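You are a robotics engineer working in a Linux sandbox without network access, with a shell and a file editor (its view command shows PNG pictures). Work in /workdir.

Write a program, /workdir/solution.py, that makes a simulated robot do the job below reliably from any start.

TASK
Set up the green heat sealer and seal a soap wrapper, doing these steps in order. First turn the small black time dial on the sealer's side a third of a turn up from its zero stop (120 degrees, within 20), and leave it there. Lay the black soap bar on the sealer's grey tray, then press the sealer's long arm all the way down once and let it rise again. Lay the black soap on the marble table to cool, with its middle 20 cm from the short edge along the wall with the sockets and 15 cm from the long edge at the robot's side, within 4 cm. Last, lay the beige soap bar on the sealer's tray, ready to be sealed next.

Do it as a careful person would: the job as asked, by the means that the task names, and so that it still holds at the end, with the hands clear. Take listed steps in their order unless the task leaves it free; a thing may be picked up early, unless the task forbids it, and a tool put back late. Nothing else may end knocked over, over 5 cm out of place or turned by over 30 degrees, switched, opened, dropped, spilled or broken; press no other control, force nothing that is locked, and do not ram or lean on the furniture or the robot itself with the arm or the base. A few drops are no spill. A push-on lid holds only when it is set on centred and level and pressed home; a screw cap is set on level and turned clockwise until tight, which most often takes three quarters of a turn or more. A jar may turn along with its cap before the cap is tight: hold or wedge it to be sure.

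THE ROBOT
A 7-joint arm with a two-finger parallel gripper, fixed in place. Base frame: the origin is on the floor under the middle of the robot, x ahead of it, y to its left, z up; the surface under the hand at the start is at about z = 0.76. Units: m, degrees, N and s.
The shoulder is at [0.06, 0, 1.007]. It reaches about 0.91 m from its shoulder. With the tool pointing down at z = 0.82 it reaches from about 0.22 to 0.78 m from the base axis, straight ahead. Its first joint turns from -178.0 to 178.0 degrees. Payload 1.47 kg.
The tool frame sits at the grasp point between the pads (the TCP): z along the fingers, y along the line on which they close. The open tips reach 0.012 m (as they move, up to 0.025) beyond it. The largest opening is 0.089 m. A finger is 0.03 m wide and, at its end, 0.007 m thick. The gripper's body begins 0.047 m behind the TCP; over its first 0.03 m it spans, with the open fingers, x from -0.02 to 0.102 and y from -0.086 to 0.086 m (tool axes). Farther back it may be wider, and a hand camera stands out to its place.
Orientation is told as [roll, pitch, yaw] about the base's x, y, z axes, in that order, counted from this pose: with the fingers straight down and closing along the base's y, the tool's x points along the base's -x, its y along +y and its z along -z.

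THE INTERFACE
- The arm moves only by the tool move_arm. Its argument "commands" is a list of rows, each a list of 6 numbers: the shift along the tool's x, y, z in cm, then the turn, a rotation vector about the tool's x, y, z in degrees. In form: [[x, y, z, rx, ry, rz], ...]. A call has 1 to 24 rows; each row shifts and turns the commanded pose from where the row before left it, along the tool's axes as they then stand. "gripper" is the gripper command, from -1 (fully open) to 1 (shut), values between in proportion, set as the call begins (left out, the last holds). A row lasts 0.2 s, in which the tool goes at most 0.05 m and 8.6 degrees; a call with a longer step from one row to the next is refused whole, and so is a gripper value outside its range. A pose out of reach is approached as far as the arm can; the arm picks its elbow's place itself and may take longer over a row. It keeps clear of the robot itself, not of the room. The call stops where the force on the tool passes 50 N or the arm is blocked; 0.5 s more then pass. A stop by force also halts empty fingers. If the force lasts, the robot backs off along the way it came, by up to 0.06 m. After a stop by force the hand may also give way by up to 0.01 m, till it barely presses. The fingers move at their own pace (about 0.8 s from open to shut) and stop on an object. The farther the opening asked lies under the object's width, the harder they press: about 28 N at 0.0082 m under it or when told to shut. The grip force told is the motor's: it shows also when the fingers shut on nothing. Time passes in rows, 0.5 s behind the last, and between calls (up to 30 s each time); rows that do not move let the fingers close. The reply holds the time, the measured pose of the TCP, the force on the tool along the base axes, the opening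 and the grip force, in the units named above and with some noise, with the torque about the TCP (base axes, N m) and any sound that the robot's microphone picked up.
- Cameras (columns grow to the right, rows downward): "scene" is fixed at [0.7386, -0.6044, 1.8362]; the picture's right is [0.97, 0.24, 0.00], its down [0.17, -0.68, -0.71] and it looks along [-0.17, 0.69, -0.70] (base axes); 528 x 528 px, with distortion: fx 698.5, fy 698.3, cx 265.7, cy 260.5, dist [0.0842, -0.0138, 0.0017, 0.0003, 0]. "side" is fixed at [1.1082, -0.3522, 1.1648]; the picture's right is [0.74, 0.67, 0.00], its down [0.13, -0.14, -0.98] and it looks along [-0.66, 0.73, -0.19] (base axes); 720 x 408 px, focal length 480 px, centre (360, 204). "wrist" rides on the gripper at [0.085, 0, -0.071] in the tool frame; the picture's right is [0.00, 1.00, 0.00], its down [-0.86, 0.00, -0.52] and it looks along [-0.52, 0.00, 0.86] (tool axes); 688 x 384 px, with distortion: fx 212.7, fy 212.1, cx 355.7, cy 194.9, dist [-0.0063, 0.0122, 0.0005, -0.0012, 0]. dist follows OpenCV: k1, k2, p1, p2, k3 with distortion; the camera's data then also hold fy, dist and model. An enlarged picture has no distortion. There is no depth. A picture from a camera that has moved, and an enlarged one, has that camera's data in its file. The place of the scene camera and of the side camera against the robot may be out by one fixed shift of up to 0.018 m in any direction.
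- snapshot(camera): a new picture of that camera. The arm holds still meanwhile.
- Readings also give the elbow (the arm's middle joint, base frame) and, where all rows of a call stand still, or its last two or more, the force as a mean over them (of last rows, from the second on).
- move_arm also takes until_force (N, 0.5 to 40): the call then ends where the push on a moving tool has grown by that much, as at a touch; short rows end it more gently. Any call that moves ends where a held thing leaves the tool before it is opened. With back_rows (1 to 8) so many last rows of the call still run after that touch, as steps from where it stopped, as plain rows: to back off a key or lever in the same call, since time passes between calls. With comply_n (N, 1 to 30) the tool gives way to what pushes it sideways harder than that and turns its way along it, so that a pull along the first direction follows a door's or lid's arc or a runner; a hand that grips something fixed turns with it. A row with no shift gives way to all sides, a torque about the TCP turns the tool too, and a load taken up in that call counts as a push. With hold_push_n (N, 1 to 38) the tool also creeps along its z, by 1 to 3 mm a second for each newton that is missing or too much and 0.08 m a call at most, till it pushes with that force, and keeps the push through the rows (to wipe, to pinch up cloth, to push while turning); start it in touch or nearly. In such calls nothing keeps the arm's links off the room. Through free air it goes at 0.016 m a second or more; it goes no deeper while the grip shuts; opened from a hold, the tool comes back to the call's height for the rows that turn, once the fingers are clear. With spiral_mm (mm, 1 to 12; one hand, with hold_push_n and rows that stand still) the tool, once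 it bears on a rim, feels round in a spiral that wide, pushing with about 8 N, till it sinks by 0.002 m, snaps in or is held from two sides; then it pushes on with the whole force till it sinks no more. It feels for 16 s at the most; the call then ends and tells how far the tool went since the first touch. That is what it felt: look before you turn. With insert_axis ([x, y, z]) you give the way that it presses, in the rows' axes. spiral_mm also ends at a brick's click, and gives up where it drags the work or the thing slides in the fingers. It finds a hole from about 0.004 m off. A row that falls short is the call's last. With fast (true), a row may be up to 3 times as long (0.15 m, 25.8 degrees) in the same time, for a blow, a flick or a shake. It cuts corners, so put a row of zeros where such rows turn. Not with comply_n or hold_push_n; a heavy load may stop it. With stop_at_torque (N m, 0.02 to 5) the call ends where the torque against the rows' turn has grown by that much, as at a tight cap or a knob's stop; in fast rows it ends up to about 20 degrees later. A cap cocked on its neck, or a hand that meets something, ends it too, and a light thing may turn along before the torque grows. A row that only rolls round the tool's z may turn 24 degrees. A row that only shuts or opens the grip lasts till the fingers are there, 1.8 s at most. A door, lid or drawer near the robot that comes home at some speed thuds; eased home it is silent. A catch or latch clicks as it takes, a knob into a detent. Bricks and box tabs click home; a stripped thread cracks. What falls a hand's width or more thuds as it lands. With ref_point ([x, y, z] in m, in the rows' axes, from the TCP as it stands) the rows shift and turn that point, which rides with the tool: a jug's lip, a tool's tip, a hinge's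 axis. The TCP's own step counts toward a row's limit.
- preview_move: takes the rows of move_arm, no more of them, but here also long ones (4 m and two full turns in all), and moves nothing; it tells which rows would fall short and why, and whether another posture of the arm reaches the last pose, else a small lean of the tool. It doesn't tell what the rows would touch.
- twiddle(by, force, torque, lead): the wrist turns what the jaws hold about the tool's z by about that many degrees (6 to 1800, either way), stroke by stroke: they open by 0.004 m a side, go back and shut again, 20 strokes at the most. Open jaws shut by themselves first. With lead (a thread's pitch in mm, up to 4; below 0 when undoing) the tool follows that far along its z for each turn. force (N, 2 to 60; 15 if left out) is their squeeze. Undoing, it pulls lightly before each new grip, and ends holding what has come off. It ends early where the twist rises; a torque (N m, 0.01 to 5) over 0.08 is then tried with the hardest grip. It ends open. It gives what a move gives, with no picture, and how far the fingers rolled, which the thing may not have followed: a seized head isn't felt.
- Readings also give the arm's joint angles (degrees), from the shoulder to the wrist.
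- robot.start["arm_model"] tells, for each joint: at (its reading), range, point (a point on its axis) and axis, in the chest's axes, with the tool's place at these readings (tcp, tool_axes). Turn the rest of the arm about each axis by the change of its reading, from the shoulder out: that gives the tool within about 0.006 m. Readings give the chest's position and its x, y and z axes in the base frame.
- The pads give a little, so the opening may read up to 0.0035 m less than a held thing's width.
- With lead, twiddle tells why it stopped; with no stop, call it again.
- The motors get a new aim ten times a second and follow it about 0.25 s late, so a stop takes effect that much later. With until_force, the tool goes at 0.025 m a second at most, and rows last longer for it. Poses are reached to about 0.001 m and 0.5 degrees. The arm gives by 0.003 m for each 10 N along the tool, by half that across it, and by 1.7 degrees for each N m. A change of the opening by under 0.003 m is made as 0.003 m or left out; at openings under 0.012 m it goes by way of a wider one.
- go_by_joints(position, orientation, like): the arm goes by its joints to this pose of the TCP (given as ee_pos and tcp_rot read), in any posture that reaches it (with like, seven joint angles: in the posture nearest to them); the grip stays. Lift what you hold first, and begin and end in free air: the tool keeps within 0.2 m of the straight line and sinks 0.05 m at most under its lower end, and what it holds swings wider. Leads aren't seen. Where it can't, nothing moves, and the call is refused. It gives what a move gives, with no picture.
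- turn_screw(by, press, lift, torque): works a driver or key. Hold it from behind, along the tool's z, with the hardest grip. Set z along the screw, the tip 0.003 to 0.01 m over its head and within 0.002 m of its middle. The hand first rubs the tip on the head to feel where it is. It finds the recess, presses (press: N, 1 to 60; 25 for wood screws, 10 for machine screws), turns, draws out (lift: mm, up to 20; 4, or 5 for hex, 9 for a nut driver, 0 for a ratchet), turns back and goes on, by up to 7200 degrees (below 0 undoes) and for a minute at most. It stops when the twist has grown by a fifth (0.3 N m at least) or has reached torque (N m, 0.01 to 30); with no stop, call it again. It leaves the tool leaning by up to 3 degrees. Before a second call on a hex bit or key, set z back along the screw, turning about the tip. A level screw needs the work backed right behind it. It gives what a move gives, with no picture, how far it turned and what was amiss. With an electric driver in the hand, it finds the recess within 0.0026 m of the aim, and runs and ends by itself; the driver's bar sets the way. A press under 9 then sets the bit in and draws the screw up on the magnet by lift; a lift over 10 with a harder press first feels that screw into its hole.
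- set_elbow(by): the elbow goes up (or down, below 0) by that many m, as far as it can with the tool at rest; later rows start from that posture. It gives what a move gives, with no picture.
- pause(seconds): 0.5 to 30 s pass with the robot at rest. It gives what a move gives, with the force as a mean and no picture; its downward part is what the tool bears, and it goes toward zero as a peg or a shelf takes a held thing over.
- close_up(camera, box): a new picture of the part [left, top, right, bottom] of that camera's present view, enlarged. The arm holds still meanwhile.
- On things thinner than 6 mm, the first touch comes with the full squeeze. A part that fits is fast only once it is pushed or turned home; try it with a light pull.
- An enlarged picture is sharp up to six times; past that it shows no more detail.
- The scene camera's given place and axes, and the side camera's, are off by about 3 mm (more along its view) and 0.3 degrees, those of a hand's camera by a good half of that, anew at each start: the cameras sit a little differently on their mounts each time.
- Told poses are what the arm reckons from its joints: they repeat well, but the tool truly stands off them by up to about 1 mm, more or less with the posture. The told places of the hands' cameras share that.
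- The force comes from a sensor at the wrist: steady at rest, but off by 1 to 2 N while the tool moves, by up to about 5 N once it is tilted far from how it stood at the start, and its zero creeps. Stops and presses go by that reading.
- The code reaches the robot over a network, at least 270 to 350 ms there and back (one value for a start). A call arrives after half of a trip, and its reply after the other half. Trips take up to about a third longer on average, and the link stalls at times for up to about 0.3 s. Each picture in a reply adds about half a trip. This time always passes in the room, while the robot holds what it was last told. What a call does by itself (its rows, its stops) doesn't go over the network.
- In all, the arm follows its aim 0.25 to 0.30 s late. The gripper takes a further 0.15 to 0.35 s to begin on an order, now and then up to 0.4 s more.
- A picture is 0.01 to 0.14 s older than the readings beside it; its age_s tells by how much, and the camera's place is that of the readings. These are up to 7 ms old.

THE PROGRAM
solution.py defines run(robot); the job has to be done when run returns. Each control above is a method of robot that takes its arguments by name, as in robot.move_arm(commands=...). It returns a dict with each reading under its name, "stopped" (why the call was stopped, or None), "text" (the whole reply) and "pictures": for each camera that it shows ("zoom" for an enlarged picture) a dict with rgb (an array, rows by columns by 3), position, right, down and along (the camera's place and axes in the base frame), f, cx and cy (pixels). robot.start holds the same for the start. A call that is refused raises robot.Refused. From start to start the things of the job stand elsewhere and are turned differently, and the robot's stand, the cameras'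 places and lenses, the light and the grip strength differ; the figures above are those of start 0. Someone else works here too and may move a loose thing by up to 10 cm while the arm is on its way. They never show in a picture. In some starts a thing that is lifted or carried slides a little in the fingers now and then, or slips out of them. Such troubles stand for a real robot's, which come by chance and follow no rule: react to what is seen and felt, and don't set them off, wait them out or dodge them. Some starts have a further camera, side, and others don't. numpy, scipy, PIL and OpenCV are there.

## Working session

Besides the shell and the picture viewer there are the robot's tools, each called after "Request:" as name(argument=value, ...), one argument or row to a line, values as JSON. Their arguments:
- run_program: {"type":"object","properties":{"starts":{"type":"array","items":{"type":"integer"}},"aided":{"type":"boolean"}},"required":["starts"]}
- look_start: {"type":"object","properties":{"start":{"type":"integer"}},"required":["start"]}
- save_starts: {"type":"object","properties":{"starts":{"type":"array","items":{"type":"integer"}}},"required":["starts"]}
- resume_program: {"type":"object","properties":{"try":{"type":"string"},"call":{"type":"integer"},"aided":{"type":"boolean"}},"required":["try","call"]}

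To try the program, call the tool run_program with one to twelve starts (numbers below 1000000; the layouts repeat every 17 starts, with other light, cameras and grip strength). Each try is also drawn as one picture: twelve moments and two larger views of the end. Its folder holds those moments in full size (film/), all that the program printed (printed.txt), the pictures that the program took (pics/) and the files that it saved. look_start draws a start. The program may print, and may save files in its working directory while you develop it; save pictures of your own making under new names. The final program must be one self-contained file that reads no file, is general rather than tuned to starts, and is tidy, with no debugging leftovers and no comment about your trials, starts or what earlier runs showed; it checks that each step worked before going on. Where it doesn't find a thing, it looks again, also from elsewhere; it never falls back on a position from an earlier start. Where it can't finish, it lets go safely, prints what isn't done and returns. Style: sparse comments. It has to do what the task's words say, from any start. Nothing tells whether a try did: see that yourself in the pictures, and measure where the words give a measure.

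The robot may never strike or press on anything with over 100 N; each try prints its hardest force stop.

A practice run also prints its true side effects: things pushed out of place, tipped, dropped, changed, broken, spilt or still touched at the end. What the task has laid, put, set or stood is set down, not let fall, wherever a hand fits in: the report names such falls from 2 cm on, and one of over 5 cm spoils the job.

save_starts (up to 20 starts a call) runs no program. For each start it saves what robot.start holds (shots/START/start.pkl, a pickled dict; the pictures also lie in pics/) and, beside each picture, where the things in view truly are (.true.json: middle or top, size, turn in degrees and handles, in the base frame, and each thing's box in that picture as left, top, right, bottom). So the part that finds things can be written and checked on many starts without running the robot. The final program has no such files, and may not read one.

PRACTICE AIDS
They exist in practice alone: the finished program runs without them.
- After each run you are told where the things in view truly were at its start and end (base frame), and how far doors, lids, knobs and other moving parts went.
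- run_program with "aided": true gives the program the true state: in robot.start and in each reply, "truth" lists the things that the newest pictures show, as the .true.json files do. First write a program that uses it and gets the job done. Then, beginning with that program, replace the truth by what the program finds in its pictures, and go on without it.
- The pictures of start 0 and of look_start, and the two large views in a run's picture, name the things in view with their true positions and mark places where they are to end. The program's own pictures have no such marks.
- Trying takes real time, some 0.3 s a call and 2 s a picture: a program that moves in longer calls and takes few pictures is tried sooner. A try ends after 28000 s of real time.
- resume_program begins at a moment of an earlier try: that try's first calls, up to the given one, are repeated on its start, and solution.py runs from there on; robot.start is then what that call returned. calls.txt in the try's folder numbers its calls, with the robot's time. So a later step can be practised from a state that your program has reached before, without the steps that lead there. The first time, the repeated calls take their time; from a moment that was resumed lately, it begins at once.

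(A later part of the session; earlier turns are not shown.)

View /workdir/dev/m1.png

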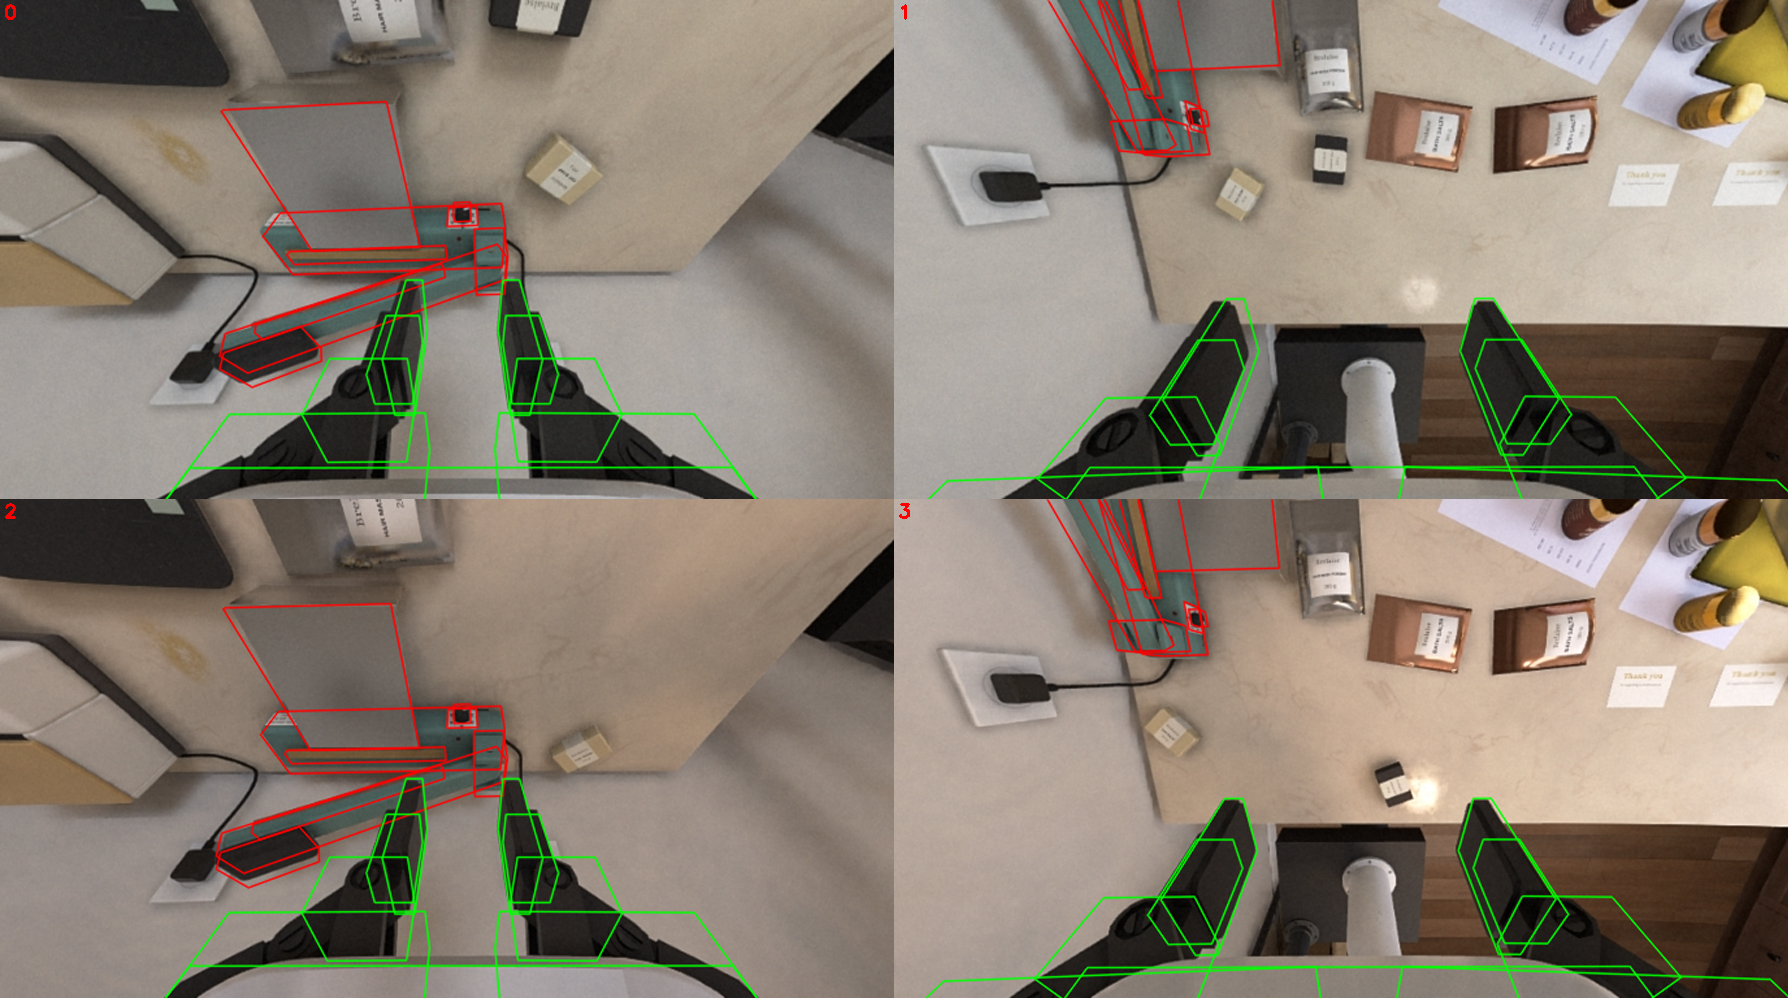

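```bash
cd /workdir && ls -la . src dev runs && cat src/a_geometry.py
```

```text
.:
total 40
drwxr-xr-x  8 agent agent 4096 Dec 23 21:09 .
drwxr-xr-x 22 root  root  4096 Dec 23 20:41 ..
drwxr-xr-x  2 agent agent 4096 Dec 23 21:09 dev
drwxr-xr-x  2 agent agent 4096 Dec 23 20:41 pics
drwxr-xr-x 17 agent agent 4096 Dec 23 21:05 runs
drwxr-xr-x 19 agent agent 4096 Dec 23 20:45 shots
-rw-r--r--  1 agent agent 6009 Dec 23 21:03 solution.py
drwxr-xr-x  2 agent agent 4096 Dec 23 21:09 src
drwxr-xr-x  3 agent agent 4096 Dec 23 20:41 start0

dev:
total 7412
drwxr-xr-x 2 agent agent    4096 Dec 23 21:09 .
drwxr-xr-x 8 agent agent    4096 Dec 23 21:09 ..
-rw-r--r-- 1 agent agent    4078 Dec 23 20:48 base.py
-rw-r--r-- 1 agent agent    1734 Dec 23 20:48 e1.py
-rw-r--r-- 1 agent agent    4175 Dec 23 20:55 e2.py
-rw-r--r-- 1 agent agent    1931 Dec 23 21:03 e3.py
-rw-r--r-- 1 agent agent 2407076 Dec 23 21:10 m1.png
-rw-r--r-- 1 agent agent 1383166 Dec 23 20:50 m2.png
-rw-r--r-- 1 agent agent 3749667 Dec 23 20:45 m3.png
-rw-r--r-- 1 agent agent     721 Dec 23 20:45 mont.py
-rw-r--r-- 1 agent agent    1214 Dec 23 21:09 t1.py
-rw-r--r-- 1 agent agent    1927 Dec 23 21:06 util.py
-rw-r--r-- 1 agent agent     569 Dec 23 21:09 vis.py

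runs:
total 68
drwxr-xr-x 17 agent agent 4096 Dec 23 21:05 .
drwxr-xr-x  8 agent agent 4096 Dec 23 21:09 ..
drwxr-xr-x  4 agent agent 4096 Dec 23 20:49 002_start0
drwxr-xr-x  4 agent agent 4096 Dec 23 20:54 003_start0
drwxr-xr-x  4 agent agent 4096 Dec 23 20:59 004_start0
drwxr-xr-x  4 agent agent 4096 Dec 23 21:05 005_start1
drwxr-xr-x  4 agent agent 4096 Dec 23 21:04 005_start10
drwxr-xr-x  4 agent agent 4096 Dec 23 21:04 005_start11
drwxr-xr-x  4 agent agent 4096 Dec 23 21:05 005_start12
drwxr-xr-x  4 agent agent 4096 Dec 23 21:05 005_start2
drwxr-xr-x  4 agent agent 4096 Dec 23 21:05 005_start3
drwxr-xr-x  4 agent agent 4096 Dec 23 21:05 005_start4
drwxr-xr-x  4 agent agent 4096 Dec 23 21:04 005_start5
drwxr-xr-x  4 agent agent 4096 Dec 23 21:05 005_start6
drwxr-xr-x  4 agent agent 4096 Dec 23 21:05 005_start7
drwxr-xr-x  4 agent agent 4096 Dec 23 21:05 005_start8
drwxr-xr-x  4 agent agent 4096 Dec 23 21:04 005_start9

src:
total 32
drwxr-xr-x 2 agent agent  4096 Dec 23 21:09 .
drwxr-xr-x 8 agent agent  4096 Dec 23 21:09 ..
-rw-r--r-- 1 agent agent  4981 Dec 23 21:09 a_geometry.py
-rw-r--r-- 1 agent agent 14787 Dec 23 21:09 b_vision.py
"""Set the heat sealer's dial, seal the black soap, lay it out to cool and load the beige one."""
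from dataclasses import dataclass, replace
from itertools import product

import cv2
import numpy as np
from scipy.optimize import minimize
from scipy.spatial.transform import Rotation

TABLE_Z = 0.76
DIAL_TURN = 120.0
COOL_FROM_WALL_EDGE, COOL_FROM_NEAR_EDGE, COOL_TOLERANCE = 0.20, 0.15, 0.04

SOAP = np.array([0.080, 0.055, 0.024])
BAND = 0.040

# The sealer's own frame: origin in the middle of the dial's label, x from the hinge
# to the handle, y into the housing, z up.
DIAL_HEIGHT, LABEL_HALF, KNOB_RADIUS, KNOB_LENGTH = 0.030, 0.020, 0.011, 0.015
HINGE = np.array([-0.035, 0.040, 0.055])
LEVER_RAISED, HANDLE_REACH, HANDLE_TOP = 22.0, 0.25, 0.031
TRAY_LO, TRAY_HI = np.array([0.060, -0.154, -0.030]), np.array([0.210, 0.028, 0.028])

MAX_OPENING, FINGER_HALF = 0.089, 0.015
X, Y, Z = np.eye(3)
FLIP = np.diag([1.0, -1.0, -1.0])
SIGNS = np.array(list(product((-1.0, 1.0), repeat=3)))


class Unfinished(Exception):
    pass


# ---------------------------------------------------------------- geometry

def turn(axis, degrees):
    return Rotation.from_rotvec(np.asarray(axis) * np.radians(degrees)).as_matrix()


def wrap(degrees, period=360.0):
    return (degrees + period / 2) % period - period / 2


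def unit(v):
    return v / np.linalg.norm(v)


def bearing(v):
    return float(np.degrees(np.arctan2(v[1], v[0])))


@dataclass
class Pose:
    p: np.ndarray
    R: np.ndarray

    def __call__(self, points):
        return np.asarray(points, float) @ self.R.T + self.p

    def __matmul__(self, other):
        return replace(other, p=self(other.p), R=self.R @ other.R)

    def inverse(self):
        return Pose(-self.R.T @ self.p, self.R.T)

    def shifted(self, by):
        return replace(self, p=self.p + by)

    def angle_to(self, other):
        return np.degrees(Rotation.from_matrix(self.R.T @ other.R).magnitude())


@dataclass
class Box(Pose):
    half: np.ndarray

    def corners(self):
        return self(SIGNS * self.half)

    def distance(self, points):
        d = np.abs((points - self.p) @ self.R) - self.half
        return np.linalg.norm(np.maximum(d, 0), axis=-1) + np.minimum(d.max(-1), 0)

    def grown(self, by):
        return replace(self, half=self.half + by)

    def samples(self, spacing=0.014):
        grid = [np.linspace(-h, h, int(np.ceil(2 * h / spacing)) + 1) for h in self.half]
        points = np.array(list(product(*grid)))
        return self(points[np.isclose(np.abs(points), self.half).sum(1) >= 2])


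def level(p, yaw=0.0):
    return Pose(np.array(p, float), turn(Z, yaw))


def box(lo, hi):
    lo, hi = np.array(lo, float), np.array(hi, float)
    return Box((lo + hi) / 2, np.eye(3), np.abs(hi - lo) / 2)


def hand(p, heading, tilt=0.0, lean=0.0):
    """Tool pose with the camera side toward `heading` and the fingers tilted that way."""
    R = Rotation.from_euler("ZYX", [heading, -tilt, lean], degrees=True).as_matrix()
    return Pose(np.array(p, float), R @ FLIP)


def fingertip(opening):
    """How far the tips reach beyond the TCP: the fingers swing on links."""
    return np.sqrt(0.055 ** 2 - (opening / 2 - 0.009) ** 2) - 0.030


def finger_boxes(opening):
    tip, gap = fingertip(opening), opening / 2
    parts = [box([-0.022, -0.052, -0.077], [0.022, 0.052, -0.045])]
    for s in (-1, 1):
        parts += [box([-FINGER_HALF, s * gap, tip - 0.04], [FINGER_HALF, s * (gap + 0.007), tip]),
                  box([-0.008, s * gap, tip - 0.04], [0.008, s * (gap + 0.013), tip - 0.014]),
                  box([-0.013, s * gap, tip - 0.055], [0.013, s * (gap + 0.024), tip - 0.038]),
                  box([-0.010, s * 0.01, -0.085], [0.010, s * (gap + 0.045), tip - 0.053])]
    return parts


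HAND_BACK = [box([-0.038, -0.050, -0.150], [0.038, 0.050, -0.077]),
             box([-0.045, -0.045, -0.290], [0.045, 0.045, -0.150]),
             box([-0.066, -0.020, -0.125], [-0.035, 0.020, -0.075]),
             box([0.072, -0.014, -0.096], [0.104, 0.014, -0.060]),
             box([0.038, -0.005, -0.125], [0.075, 0.005, -0.085])]


def lever_frame(angle):
    return Pose(HINGE, turn(-Y, angle))


def sealer_boxes(angle=LEVER_RAISED):
    lever = lever_frame(angle)
    return {"housing": box([-0.055, 0, -0.025], [0.265, 0.080, 0.025]),
            "label": box([-LABEL_HALF, -0.001, -LABEL_HALF], [LABEL_HALF, 0, LABEL_HALF]),
            "knob": box([-KNOB_RADIUS, -KNOB_LENGTH, -KNOB_RADIUS], [KNOB_RADIUS, 0, KNOB_RADIUS]),
            "strip": box([0.025, 0.030, 0.025], [0.245, 0.050, 0.032]),
            "tray": box([*TRAY_LO[:2], 0.025], TRAY_HI),
            "cheeks": box([-0.053, 0.002, 0.025], [-0.015, 0.078, 0.075]),
            "pressure bar": lever @ box([0.06, -0.008, -0.023], [0.28, 0.008, -0.012]),
            "lever": lever @ box([-0.015, -0.022, -0.012], [0.300, 0.022, 0.014]),
            "handle": lever @ box([0.225, -0.025, 0.014], [0.295, 0.025, HANDLE_TOP])}
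```

```bash
cd /workdir && cat src/b_vision.py
```

```text
# ------------------------------------------------------------------ vision

class Picture:
    """A wrist picture in log colours (brightness, red over green, green over blue)."""

    def __init__(self, data, tool, opening):
        self.eye = np.array(data["position"], float)
        self.axes = np.array([data["right"], data["down"], data["along"]], float)
        self.focal = np.array([data["f"], data.get("fy", data["f"])], float)
        self.centre = np.array([data["cx"], data["cy"]], float)
        self.dist = np.zeros(5) if data.get("dist") is None else np.array(data["dist"], float)
        log = np.log(cv2.GaussianBlur(np.asarray(data["rgb"], np.float32), (0, 0), 0.7) + 4)
        self.colours = np.dstack([log.mean(2), log[..., 0] - log[..., 1], log[..., 1] - log[..., 2]])
        self.size = np.array(log.shape[1::-1])
        self.open_view = np.full(log.shape[:2], 255, np.uint8)
        for part in finger_boxes(opening):
            fill(self.open_view, self.project((tool @ part.grown(0.003)).corners()), 0)

    def project(self, points):
        c = (np.asarray(points) - self.eye) @ self.axes.T
        x, y = np.moveaxis(c[..., :2] / np.maximum(c[..., 2:], 1e-3), -1, 0)
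        k1, k2, p1, p2, k3 = self.dist
        r2 = np.minimum(x * x + y * y, 4.0)
        gain = 1 + r2 * (k1 + r2 * (k2 + r2 * k3))
        skew = np.clip([x * y, x * x, y * y], -4, 4)
        x = x * gain + 2 * p1 * skew[0] + p2 * (r2 + 2 * skew[1])
        y = y * gain + 2 * p2 * skew[0] + p1 * (r2 + 2 * skew[2])
        return np.clip(np.stack([x, y], -1) * self.focal + self.centre, -2e4, 2e4)


class Sheet:
    """A picture resampled on the x-y plane of a frame."""

    def __init__(self, picture, frame, size, step):
        self.eye, self.frame, self.step = picture.eye, frame, step
        self.middle = np.round(np.array(size) / step / 2)
        u, v = np.meshgrid(*[np.arange(-m, m + 1) * step for m in self.middle])
        self.points = frame(np.dstack([u, v, 0 * u]))
        pixels = picture.project(self.points).astype(np.float32)
        self.colours = cv2.remap(picture.colours, pixels, None, cv2.INTER_LINEAR,
                                 borderMode=cv2.BORDER_REPLICATE)
        self.seen = cv2.remap(picture.open_view, pixels, None, cv2.INTER_NEAREST) > 0

    @classmethod
    def facing(cls, picture, point, size, step):
        normal = unit(point - picture.eye)
        u = unit(np.cross(picture.axes[1] + 0.3 * picture.axes[0], normal))
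        frame = Pose(point, np.column_stack([u, np.cross(normal, u), normal]))
        return cls(picture, frame, (size, size), step)

    def pixels(self, points):
        eye = (self.eye - self.frame.p) @ self.frame.R
        rays = (points - self.eye) @ self.frame.R
        scale = np.abs(eye[2]) / np.maximum(-np.sign(eye[2]) * rays[:, 2:], 1e-3)
        return np.clip((eye[:2] + rays[:, :2] * scale) / self.step + self.middle, -2e4, 2e4)

    def paint(self, shapes):
        """Class map of convex shapes, given as (class, points) from back to front."""
        classes = np.zeros(self.seen.shape, np.uint8)
        for value, points in shapes:
            fill(classes, self.pixels(points), value)
        return classes


def fill(image, pixels, value):
    hull = cv2.convexHull(np.round(pixels * 16).astype(np.int32))
    cv2.fillConvexPoly(image, hull, value, cv2.LINE_8, 4)


def ramp(values, zero, one):
    return np.clip((values - zero) / (one - zero), 0, 1)


def maximise(score, start, steps):
    start, steps = np.array(start, float), np.array(steps, float)
    for scale in (1.0, 0.3):
        simplex = np.vstack([np.zeros(len(start)), scale * np.eye(len(start))])
        best = minimize(lambda d: -score(start + d * steps), simplex[0], method="Nelder-Mead",
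                        options={"initial_simplex": simplex, "xatol": 0.02, "fatol": 1e-4})
        start = start + best.x * steps
    return start, -best.fun


def overlap(mask, evidence, seen):
    """Soft intersection over union of a painted mask and a map of evidence from 0 to 1."""
    mask = mask & seen
    common = evidence[mask].sum()
    return common / (np.count_nonzero(mask) + evidence[seen].sum() - common + 1e-6)


def marble_colour(picture, point):
    sheet = Sheet(picture, level(point), (0.25, 0.45), 0.005)
    return np.median(sheet.colours[sheet.seen], axis=0)


def greenness(sheet, marble):
    light, red, yellow = np.moveaxis(sheet.colours - marble, -1, 0)
    return ramp(red, -0.10, -0.22) * ramp(light, -2.0, -1.6) * ramp(yellow, -0.22, -0.16)


def sealer_match(sheet, evidence, sealer, angle=LEVER_RAISED):
    shapes = [(int(name in ("housing", "cheeks", "lever")), sealer(part.corners()))
              for name, part in sealer_boxes(angle).items()]
    return overlap(sheet.paint(shapes) > 0, evidence, sheet.seen)


def find_sealer(picture, marble, guess=None):
    """Fit the sealer's outline to the green in a picture; returns its frame and the match."""
    middle = np.array([0.09, 0.04, 0.05])
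    if guess is None:
        wide = Sheet(picture, level([0.6, 0, TABLE_Z + DIAL_HEIGHT + middle[2]]), (1.2, 1.8), 0.005)
        green = ((greenness(wide, marble) > 0.5) & wide.seen).astype(np.uint8)
        count, blobs, stats, _ = cv2.connectedComponentsWithStats(green)
        if count < 2:
            return None, 0.0
        spot = wide.points[blobs == 1 + np.argmax(stats[1:, cv2.CC_STAT_AREA])].mean(0)
        yaws = range(-180, 180, 30)
    else:
        spot, yaws = guess(middle), [bearing(guess.R[:, 0])]
    sheet = Sheet.facing(picture, spot, 0.6, 0.004 if guess is None else 0.002)
    evidence = greenness(sheet, marble)

    def frame(v):
        return level([v[0], v[1], spot[2]], v[2]) @ level(-middle)

    def score(v):
        return sealer_match(sheet, evidence, frame(v))

    starts = sorted(([*spot[:2], yaw] for yaw in yaws), key=score)[-4:]
    v, match = max((maximise(score, s, [0.02, 0.02, 10]) for s in starts), key=lambda r: r[1])
    return frame(v), match


def lever_angle(picture, marble, sealer):
    sheet = Sheet.facing(picture, sealer([0.1, 0.04, 0.07]), 0.6, 0.002)
    evidence = greenness(sheet, marble)
    return max(range(0, 28), key=lambda angle: sealer_match(sheet, evidence, sealer, angle))


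def knob_face(radius=KNOB_RADIUS, depth=KNOB_LENGTH):
    a = np.linspace(0, 2 * np.pi, 36, endpoint=False)
    return np.column_stack([radius * np.sin(a), np.full(len(a), -depth), radius * np.cos(a)])


def find_dial(picture, marble, sealer):
    """Refine the sealer's place on the dial's white label and black knob."""
    label = np.array([[x, -0.0005, z] for x in (-LABEL_HALF, LABEL_HALF) for z in (-LABEL_HALF, LABEL_HALF)])
    knob = np.vstack([knob_face(), knob_face(depth=0)])
    housing = sealer_boxes()["housing"].corners()
    match = 0.0
    for size, step, stride in ((0.10, 0.0008, 0.005), (0.06, 0.00025, 0.001)):
        sheet = Sheet.facing(picture, sealer.p, size, step)
        green = greenness(sheet, marble)
        light = sheet.colours[..., 0] - np.median(sheet.colours[..., 0][green >= green.max() / 2])
        white, black = ramp(light, 0.0, 0.4) * (1 - green), ramp(light, -0.2, -0.55) * (1 - green)
        evidence = np.stack([np.full_like(green, 0.45), green, white, black]) * sheet.seen
        rows, columns = np.indices(green.shape)

        def frame(v, base=sealer):
            return base.shifted(sheet.frame.R @ v)

        def score(v):
            at = frame(v)
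            classes = sheet.paint([(1, at(housing)), (2, at(label)), (3, at(knob))])
            return evidence[classes, rows, columns].sum() / (sheet.seen.sum() + 1)

        v, _ = maximise(score, [0, 0, 0], [stride, stride, 2 * stride])
        sealer = frame(v)
        classes = sheet.paint([(2, sealer(label)), (3, sealer(knob))])
        match = min(e[(classes == k) & sheet.seen].sum() / np.count_nonzero(classes == k)
                    for k, e in ((2, white), (3, black)))
    return sealer, match


def read_pointer(picture, sealer):
    """The white mark's angle, clockwise from straight up, or None."""
    face = sealer @ Pose(np.array([0, -KNOB_LENGTH, 0]), np.column_stack([X, Z, -Y]))
    sheet = Sheet(picture, face, (0.03, 0.03), 0.0002)
    u, v = np.moveaxis(face.inverse()(sheet.points)[..., :2], -1, 0)
    disc = np.hypot(u, v) < 0.8 * KNOB_RADIUS
    light = sheet.colours[..., 0]
    mark = disc & (light > np.median(light[disc]) + 0.6)
    count, blobs, stats, _ = cv2.connectedComponentsWithStats(mark.astype(np.uint8))
    if count < 2:
        return None
    mark = blobs == 1 + np.argmax(stats[1:, cv2.CC_STAT_AREA])
    if not 8e-6 < mark.sum() * sheet.step ** 2 < 4e-5:
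        return None
    return float(np.degrees(np.arctan2(u[mark].mean(), v[mark].mean())))


def find_corner(picture, sealer):
    """Frame at the table's corner: x along the wall, y toward the wall, from the two edges."""
    top = sealer([-0.15, -0.15, -DIAL_HEIGHT])

    def edge(yaw, axis):
        sheet = Sheet(picture, level(top, yaw), (0.8, 0.9), 0.003)
        light, seen = sheet.colours[..., 0], sheet.seen
        local = sealer.inverse()(sheet.points)
        if axis == 0:
            inner, outer, allowed = np.s_[:, 4:], np.s_[:, :-4], local[2:-2].T
            allowed = local[:, 2:-2, 0] < -0.08
        else:
            inner, outer = np.s_[:-4], np.s_[4:]
            allowed = local[2:-2, :, 1] > 0.06
        drop = ramp(light[inner] - light[outer], 0.1, 0.6) * (seen[inner] & seen[outer] & allowed)
        lengths = cv2.blur(drop.sum(axis)[None] * sheet.step, (3, 1))[0]
        return lengths.max(), (np.argmax(lengths) + 2 - sheet.middle[axis]) * sheet.step

    yaw = bearing(sealer.R[:, 0])
    for spread in (np.arange(-15, 16, 1.5), np.arange(-1, 1.1, 0.25)):
        yaw = max(yaw + spread, key=lambda a: edge(a, 0)[0])
    (near_length, x), (wall_length, y) = edge(yaw, 0), edge(yaw, 1)
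    if near_length < 0.25 or wall_length < 0.12:
        return None
    return level(top, yaw) @ level([x, y, 0])


def soapness(sheet, marble, colour):
    """Evidence from 0 to 1 for the soap's bare ends, against their surroundings."""
    light, red, yellow = np.moveaxis(sheet.colours - marble, -1, 0)
    if colour == "black":
        kernel = np.ones((2 * round(0.03 / sheet.step) + 1,) * 2, np.uint8)
        light = np.minimum(light, 0.1)
        dip = cv2.morphologyEx(light, cv2.MORPH_BLACKHAT, kernel)
        return ramp(dip, 0.35, 0.85) * ramp(np.abs(red), 0.2, 0.12) * sheet.seen
    tint = yellow - np.abs(red - 0.01)
    plain = sheet.seen & (np.abs(tint) < 0.05)
    reach = 0.05 / sheet.step
    size = (2 * round(reach) + 1,) * 2
    around = cv2.blur(tint * plain, size) / (cv2.blur(plain.astype(np.float32), size) + 0.05)
    return ramp(tint - around, 0.02, 0.07) * ramp(red, 0.11, 0.07) * ramp(light, -1.2, -0.9) * sheet.seen


def soap_spots(sheet, evidence, count):
    """The likeliest (place, yaw) of two bare ends with a paper band between them."""
    best, best_yaw = np.full(evidence.shape, -1.0, np.float32), np.zeros(evidence.shape)
    middle = round(0.03 / sheet.step)
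    for yaw in range(0, 180, 15):
        R = turn(Z, yaw)[:2, :2] / sheet.step
        kernel = np.zeros((2 * middle + 1,) * 2, np.float32)
        fill(kernel, SIGNS[::2, :2] * [0.007, 0.022] @ R.T + middle, 1)
        ends = cv2.filter2D(evidence.astype(np.float32), -1, kernel / kernel.sum())

        def at(x, y):
            return np.roll(ends, -np.round(R @ [x, y]).astype(int)[::-1], (0, 1))

        beside = sum(at(x, y) for x in (-0.03, 0.03) for y in (-0.056, 0.056)) / 4
        score = np.minimum(at(0.03, 0), at(-0.03, 0)) - ends - 0.5 * beside
        best_yaw[score > best] = yaw
        best = np.maximum(best, score)
    spots = []
    while len(spots) < count and best.max() > 0.15:
        row, column = np.unravel_index(np.argmax(best), best.shape)
        spots.append((sheet.points[row, column], best_yaw[row, column] + bearing(sheet.frame.R[:, 0])))
        cv2.circle(best, (int(column), int(row)), round(0.04 / sheet.step), -1, -1)
    return spots


def rounded(lo, hi, radius=0.003):
    part = box(lo, hi)
    return np.vstack([part(SIGNS * (part.half - radius * (1 - axis))) for axis in (X, Y, Z)])


SOAP_SLABS = [(1, rounded(-SOAP / 2, [-BAND / 2, *SOAP[1:] / 2])),
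              (1, rounded([BAND / 2, *-SOAP[1:] / 2], SOAP / 2)),
              (0, box([-BAND / 2, *-SOAP[1:] / 2], [BAND / 2, *SOAP[1:] / 2]).corners())]


def fit_soap(picture, marble, colour, spot, yaw, floor):
    """Fit the bar lying flat, standing on an edge or resting askew; returns its box and the match."""
    sheet = Sheet.facing(picture, np.array([*spot[:2], floor + SOAP[2] / 2]), 0.17, 0.001)
    evidence = soapness(sheet, marble, colour)
    near = np.linalg.norm(sheet.points - sheet.frame.p, axis=-1) < 0.075

    def match(pose):
        slabs = sorted(((k, pose(points)) for k, points in SOAP_SLABS),
                       key=lambda slab: -np.linalg.norm(slab[1].mean(0) - sheet.eye))
        ends = sheet.paint(slabs) > 0
        shown = np.count_nonzero(ends & sheet.seen) / (np.count_nonzero(ends) + 1)
        return overlap(ends, evidence, sheet.seen & near) * min(1.0, shown / 0.7)

    def resting(roll, height):
        def pose(v):
            return Pose(np.array([v[0], v[1], floor + height / 2]), turn(Z, v[2]) @ turn(X, roll))
        v, score = maximise(lambda v: match(pose(v)), [*spot[:2], yaw], [0.006, 0.006, 8])
        return pose(v), score

    pose, score = resting(0, SOAP[2])
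    if score < 0.75:
        def askew(v, base=pose):
            return Pose(base.p + sheet.frame.R @ v[:3],
                        base.R @ Rotation.from_rotvec(v[3:], degrees=True).as_matrix())
        v, free = maximise(lambda v: match(askew(v)), np.zeros(6), [0.004, 0.004, -0.015, 12, 12, 5])
        others = [resting(90, SOAP[1]), (askew(v), free)]
        pose, score = max([(pose, score)] + [(p, s - 0.06) for p, s in others], key=lambda r: r[1])
    return Box(pose.p, pose.R, SOAP / 2), score


def find_soap(picture, marble, colour, sealer):
    """The best match for a bar on the table or on the tray, as (box, match)."""
    table, tray = sealer.p[2] - DIAL_HEIGHT, sealer((TRAY_LO + TRAY_HI) / 2)
    tray[2] = sealer.p[2] + TRAY_HI[2]
    found = (None, 0.0)
    for middle, size in (([0.52, 0.05, table], (0.8, 1.0)), (tray, (0.26, 0.26))):
        sheet = Sheet(picture, level(middle + SOAP[2] * Z), size, 0.002)
        for spot, yaw in soap_spots(sheet, soapness(sheet, marble, colour), 2):
            local = sealer.inverse()(spot)[:2]
            if np.all((local > TRAY_LO[:2]) & (local < TRAY_HI[:2])) == (middle is tray):
                found = max(found, fit_soap(picture, marble, colour, spot, yaw, middle[2]), key=lambda r: r[1])
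    return found
```

```bash
cd /workdir && cat dev/base.py dev/util.py dev/mont.py dev/vis.py dev/t1.py
```

```text
import numpy as np, cv2, pickle
from scipy.spatial.transform import Rotation as Rot
from scipy.optimize import least_squares

R0 = np.diag([-1.0, 1.0, -1.0])
def rot(axis, deg):
    a = np.asarray(axis, float)
    return Rot.from_rotvec(a / np.linalg.norm(a) * np.radians(deg)).as_matrix()
def from_rpy(rpy): return Rot.from_euler('xyz', rpy, degrees=True).as_matrix() @ R0
def to_rpy(R): return Rot.from_matrix(R @ R0).as_euler('xyz', degrees=True)
def hand(heading, tilt=0.0):
    return rot([0,0,1], heading) @ rot([0,1,0], -tilt) @ np.diag([1.0,-1.0,-1.0])

class Kin:
    def __init__(s, start):
        m = start['arm_model']
        s.at = np.array(m['at']); s.lim = np.array(m['range'])
        c = np.array(start['chest position'])
        s.pt = np.array(m['point']) + c; s.ax = np.array(m['axis']); s.ax /= np.linalg.norm(s.ax,axis=1)[:,None]
        s.tcp = np.array(m['tcp']) + c; s.R = np.array(m['tool_axes']).T
    def fk(s, q):
        R = np.eye(3); t = np.zeros(3); pts=[]
        Rs = Rot.from_rotvec(s.ax*np.radians(np.asarray(q)-s.at)[:,None]).as_matrix()
        for Ri, p in zip(Rs, s.pt):
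            pts.append(R@p+t)
            t = t + R @ (p - Ri @ p); R = R @ Ri
        return R @ s.tcp + t, R @ s.R, np.array(pts)
    def ik(s, p, R, q0=None):
        az = np.degrees(np.arctan2(p[1], p[0]-s.pt[0][0]))
        h = np.degrees(np.arctan2(R[0,1], -R[1,1]))
        if q0 is None: q0 = np.array([az, 0, 0, 90, 0, 80, np.clip((az-h+180)%360-180,-170,170)])
        def f(q):
            pp, RR, _ = s.fk(q)
            return np.r_[(pp-p)*1000, Rot.from_matrix(RR@R.T).as_rotvec()*300, 0.01*q[2]]
        r = least_squares(f, q0, bounds=(s.lim[:,0], s.lim[:,1]))
        return r.x, np.linalg.norm(r.fun[:6])

class Arm:
    def __init__(s, robot):
        s.r = robot; s.kin = Kin(robot.start); s.take(robot.start)
    def take(s, o):
        s.o = o; s.p = np.array(o['ee_pos'], float); s.R = from_rpy(o['tcp_rot']); return o
    def rows(s, poses, step=0.04, turn=8.0):
        out = []; p, R = s.p, s.R
        for p1, R1 in poses:
            p1 = np.asarray(p1, float)
            rv = Rot.from_matrix(R.T @ R1).as_rotvec()
            n = max(1, int(np.ceil(max(np.linalg.norm(p1-p)/step, np.degrees(np.linalg.norm(rv))/turn))))
            d = (p1-p)/n; dR = Rot.from_rotvec(rv/n).as_matrix()
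            for _ in range(n):
                out.append([*map(float, R.T@d*100), *map(float, np.degrees(rv/n))]); R = R@dR
            p, R = p1, R1
        return out
    def path(s, poses, step=0.04, turn=8.0, **kw):
        rows = s.rows(poses, step, turn)
        for i in range(0, len(rows), 24):
            o = s.take(s.r.move_arm(commands=rows[i:i+24], **kw))
            if o['stopped']: break
        return o
    def move(s, p, R=None, **kw): return s.path([(p, s.R if R is None else R)], **kw)
    def joints(s, p, R):
        q, e = s.kin.ik(np.array(p), R)
        return s.take(s.r.go_by_joints(position=[float(v) for v in p], orientation=[float(v) for v in to_rpy(R)], like=[float(v) for v in q]))

def project(c, P):
    P = np.asarray(P, float); d = P - np.array(c['position'])
    z = d @ np.array(c['along']); x = d @ np.array(c['right'])/z; y = d @ np.array(c['down'])/z
    if c.get('dist') is not None:
        k1,k2,p1,p2,k3 = c['dist']; r2 = x*x+y*y; g = 1+r2*(k1+r2*(k2+r2*k3))
        x, y = x*g+2*p1*x*y+p2*(r2+2*x*x), y*g+p1*(r2+2*y*y)+2*p2*x*y
    return np.stack([c['f']*x+c['cx'], c.get('fy',c['f'])*y+c['cy']], -1)
def ray(c, uv):
    uv = np.asarray(uv, float)
    xd = (uv[...,0]-c['cx'])/c['f']; yd = (uv[...,1]-c['cy'])/c.get('fy',c['f']); x,y = xd,yd
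    if c.get('dist') is not None:
        k1,k2,p1,p2,k3 = c['dist']
        for _ in range(20):
            r2 = x*x+y*y; g = 1+r2*(k1+r2*(k2+r2*k3))
            x, y = (xd-2*p1*x*y-p2*(r2+2*x*x))/g, (yd-p1*(r2+2*y*y)-2*p2*x*y)/g
    return x[...,None]*np.array(c['right'])+y[...,None]*np.array(c['down'])+np.array(c['along'])
def hit(c, uv, axis, val):
    d = ray(c, uv); o = np.array(c['position'])
    return o + d*((val-o[axis])/d[...,axis])[...,None]
import sys, json, glob, os
sys.path.insert(0,'/workdir/dev')
from base import *
from mont import mont
def load(f):
    f=f.replace('.png','').replace('.json','')
    c=json.load(open(f+'.json')); c={k:(np.array(v) if isinstance(v,list) else v) for k,v in c.items()}
    c['rgb']=cv2.imread(f+'.png')[...,::-1].copy(); return c
def rect(c, axis, val, r0, r1, res, grid=0.01):
    ax=[i for i in range(3) if i!=axis]
    a=np.arange(r0[0],r0[1],res); b=np.arange(r1[1],r1[0],-res)
    A,B=np.meshgrid(a,b); P=np.zeros(A.shape+(3,)); P[...,ax[0]]=A; P[...,ax[1]]=B; P[...,axis]=val
    uv=project(c,P).astype(np.float32)
    im=cv2.remap(c['rgb'][...,::-1],uv[...,0],uv[...,1],cv2.INTER_CUBIC).copy()
    if grid:
        ov=im.copy()
        for g in np.arange(np.ceil(r0[0]/grid-1e-6)*grid,r0[1],grid):
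            x=int(round((g-r0[0])/res)); cv2.line(ov,(x,0),(x,im.shape[0]),(255,0,0),1); cv2.putText(im,'%d'%round(g*1000),(x+1,10),0,0.33,(0,0,255),1);cv2.putText(ov,'%d'%round(g*1000),(x+1,10),0,0.33,(0,0,255),1)
        for g in np.arange(np.ceil(r1[0]/grid-1e-6)*grid,r1[1],grid):
            y=int(round((r1[1]-g)/res)); cv2.line(ov,(0,y),(im.shape[1],y),(255,0,0),1); cv2.putText(im,'%d'%round(g*1000),(0,y-1),0,0.33,(0,0,255),1);cv2.putText(ov,'%d'%round(g*1000),(0,y-1),0,0.33,(0,0,255),1)
        im=cv2.addWeighted(im,0.7,ov,0.3,0)
    return im
def tri(obs):
    A=np.zeros((3,3)); b=np.zeros(3)
    for c,uv in obs:
        d=ray(c,np.array(uv,float)); d/=np.linalg.norm(d); M=np.eye(3)-np.outer(d,d); A+=M; b+=M@c['position']
    p=np.linalg.solve(A,b); return p,[np.round(project(c,p)-uv,1) for c,uv in obs]
def shots(d):
    log=pickle.load(open(d+'/log.pkl','rb'))
    fs=sorted(f for f in glob.glob(d+'/pics/*.png') if not os.path.basename(f).startswith('000'))
    out=[]
    for f,l in zip(fs,log):
        c=load(f); c.update(tag=l[0],truth=l[1],p=l[2],R=l[3],w=l[4],file=f); out.append(c)
    return out
import cv2, numpy as np, sys
def mont(files, out, cols, scale=1.0, labels=None):
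    ims=[cv2.imread(f) if isinstance(f,str) else f for f in files]
    ims=[cv2.resize(i,None,fx=scale,fy=scale,interpolation=cv2.INTER_AREA if scale<1 else cv2.INTER_CUBIC) for i in ims]
    h=max(i.shape[0] for i in ims); w=max(i.shape[1] for i in ims)
    rows=(len(ims)+cols-1)//cols
    M=np.zeros((rows*h,cols*w,3),np.uint8)
    for k,i in enumerate(ims):
        r,c=divmod(k,cols); M[r*h:r*h+i.shape[0],c*w:c*w+i.shape[1]]=i
        cv2.putText(M,str(labels[k] if labels else k),(c*w+4,r*h+18),0,0.6,(0,0,255),2)
    cv2.imwrite(out,M)
if __name__=='__main__':
    mont(sys.argv[4:],sys.argv[1],int(sys.argv[2]),float(sys.argv[3]))
import sys, time
sys.path.insert(0,'/workdir/dev')
from util import load, shots, mont, glob, pickle, os, json
exec(open('/workdir/src/a_geometry.py').read()+open('/workdir/src/b_vision.py').read())
np.set_printoptions(precision=1,suppress=True,linewidth=200)
def pic(c): return Picture(c,Pose(c['p'],c['R']),c['w'])
def draw(c,P,parts,col=(0,0,255)):
    im=c['rgb'][...,::-1].copy() if isinstance(c,dict) else c
    for b in parts:
        cv2.polylines(im,[cv2.convexHull(np.round(P.project(b.corners())*16).astype(np.int32))],True,col,1,cv2.LINE_AA,4)
    return im
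from vis import *
ims=[]
for i in range(1,13):
    S=shots(f'/workdir/runs/005_start{i}'); T={c['tag']:c for c in S}
    D=np.array([t['pivot'] for t in S[0]['truth'] if t['name']=='sealer time dial'][0])
    t0=time.time()
    P=pic(T['survey']); m=marble_colour(P,[0.42,0.03,0.76])
    s,q=find_sealer(P,m); out=[i,'S',(s.p-D)*1000,round(bearing(s.R[:,0]),1),round(q,2)]
    P2=pic(T['sealer']); s,q=find_sealer(P2,m,s); out+=['|',(s.p-D)*1000,round(bearing(s.R[:,0]),1),round(q,2),lever_angle(P2,m,s)]
    if i in(1,2): ims+=[draw(draw(T['sealer'],P2,[s@b for b in sealer_boxes().values()]),P2,[Pose(T['sealer']['p'],T['sealer']['R'])@b for b in finger_boxes(T['sealer']['w'])],(0,255,0)),draw(draw(T['survey'],P,[s@b for b in sealer_boxes().values()]),P,[Pose(T['survey']['p'],T['survey']['R'])@b for b in finger_boxes(T['survey']['w'])],(0,255,0))]
    for k in('farzoom','nearzoom'):
        P3=pic(T[k]); s,q=find_dial(P3,m,s); r=read_pointer(P3,s); out+=['|',(s.p-D)*1000,round(q,2),r and round(r,1)]
    c=find_corner(P,level(D)); out+=['| C',(c.p-D-[-0.4,0.15,-0.03])*1000,round(bearing(c.R[:,0]),1)] if c else ['no corner']
    print(*out,'%.1fs'%(time.time()-t0))
mont(ims,'/workdir/dev/m1.png',2,1.3)
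```

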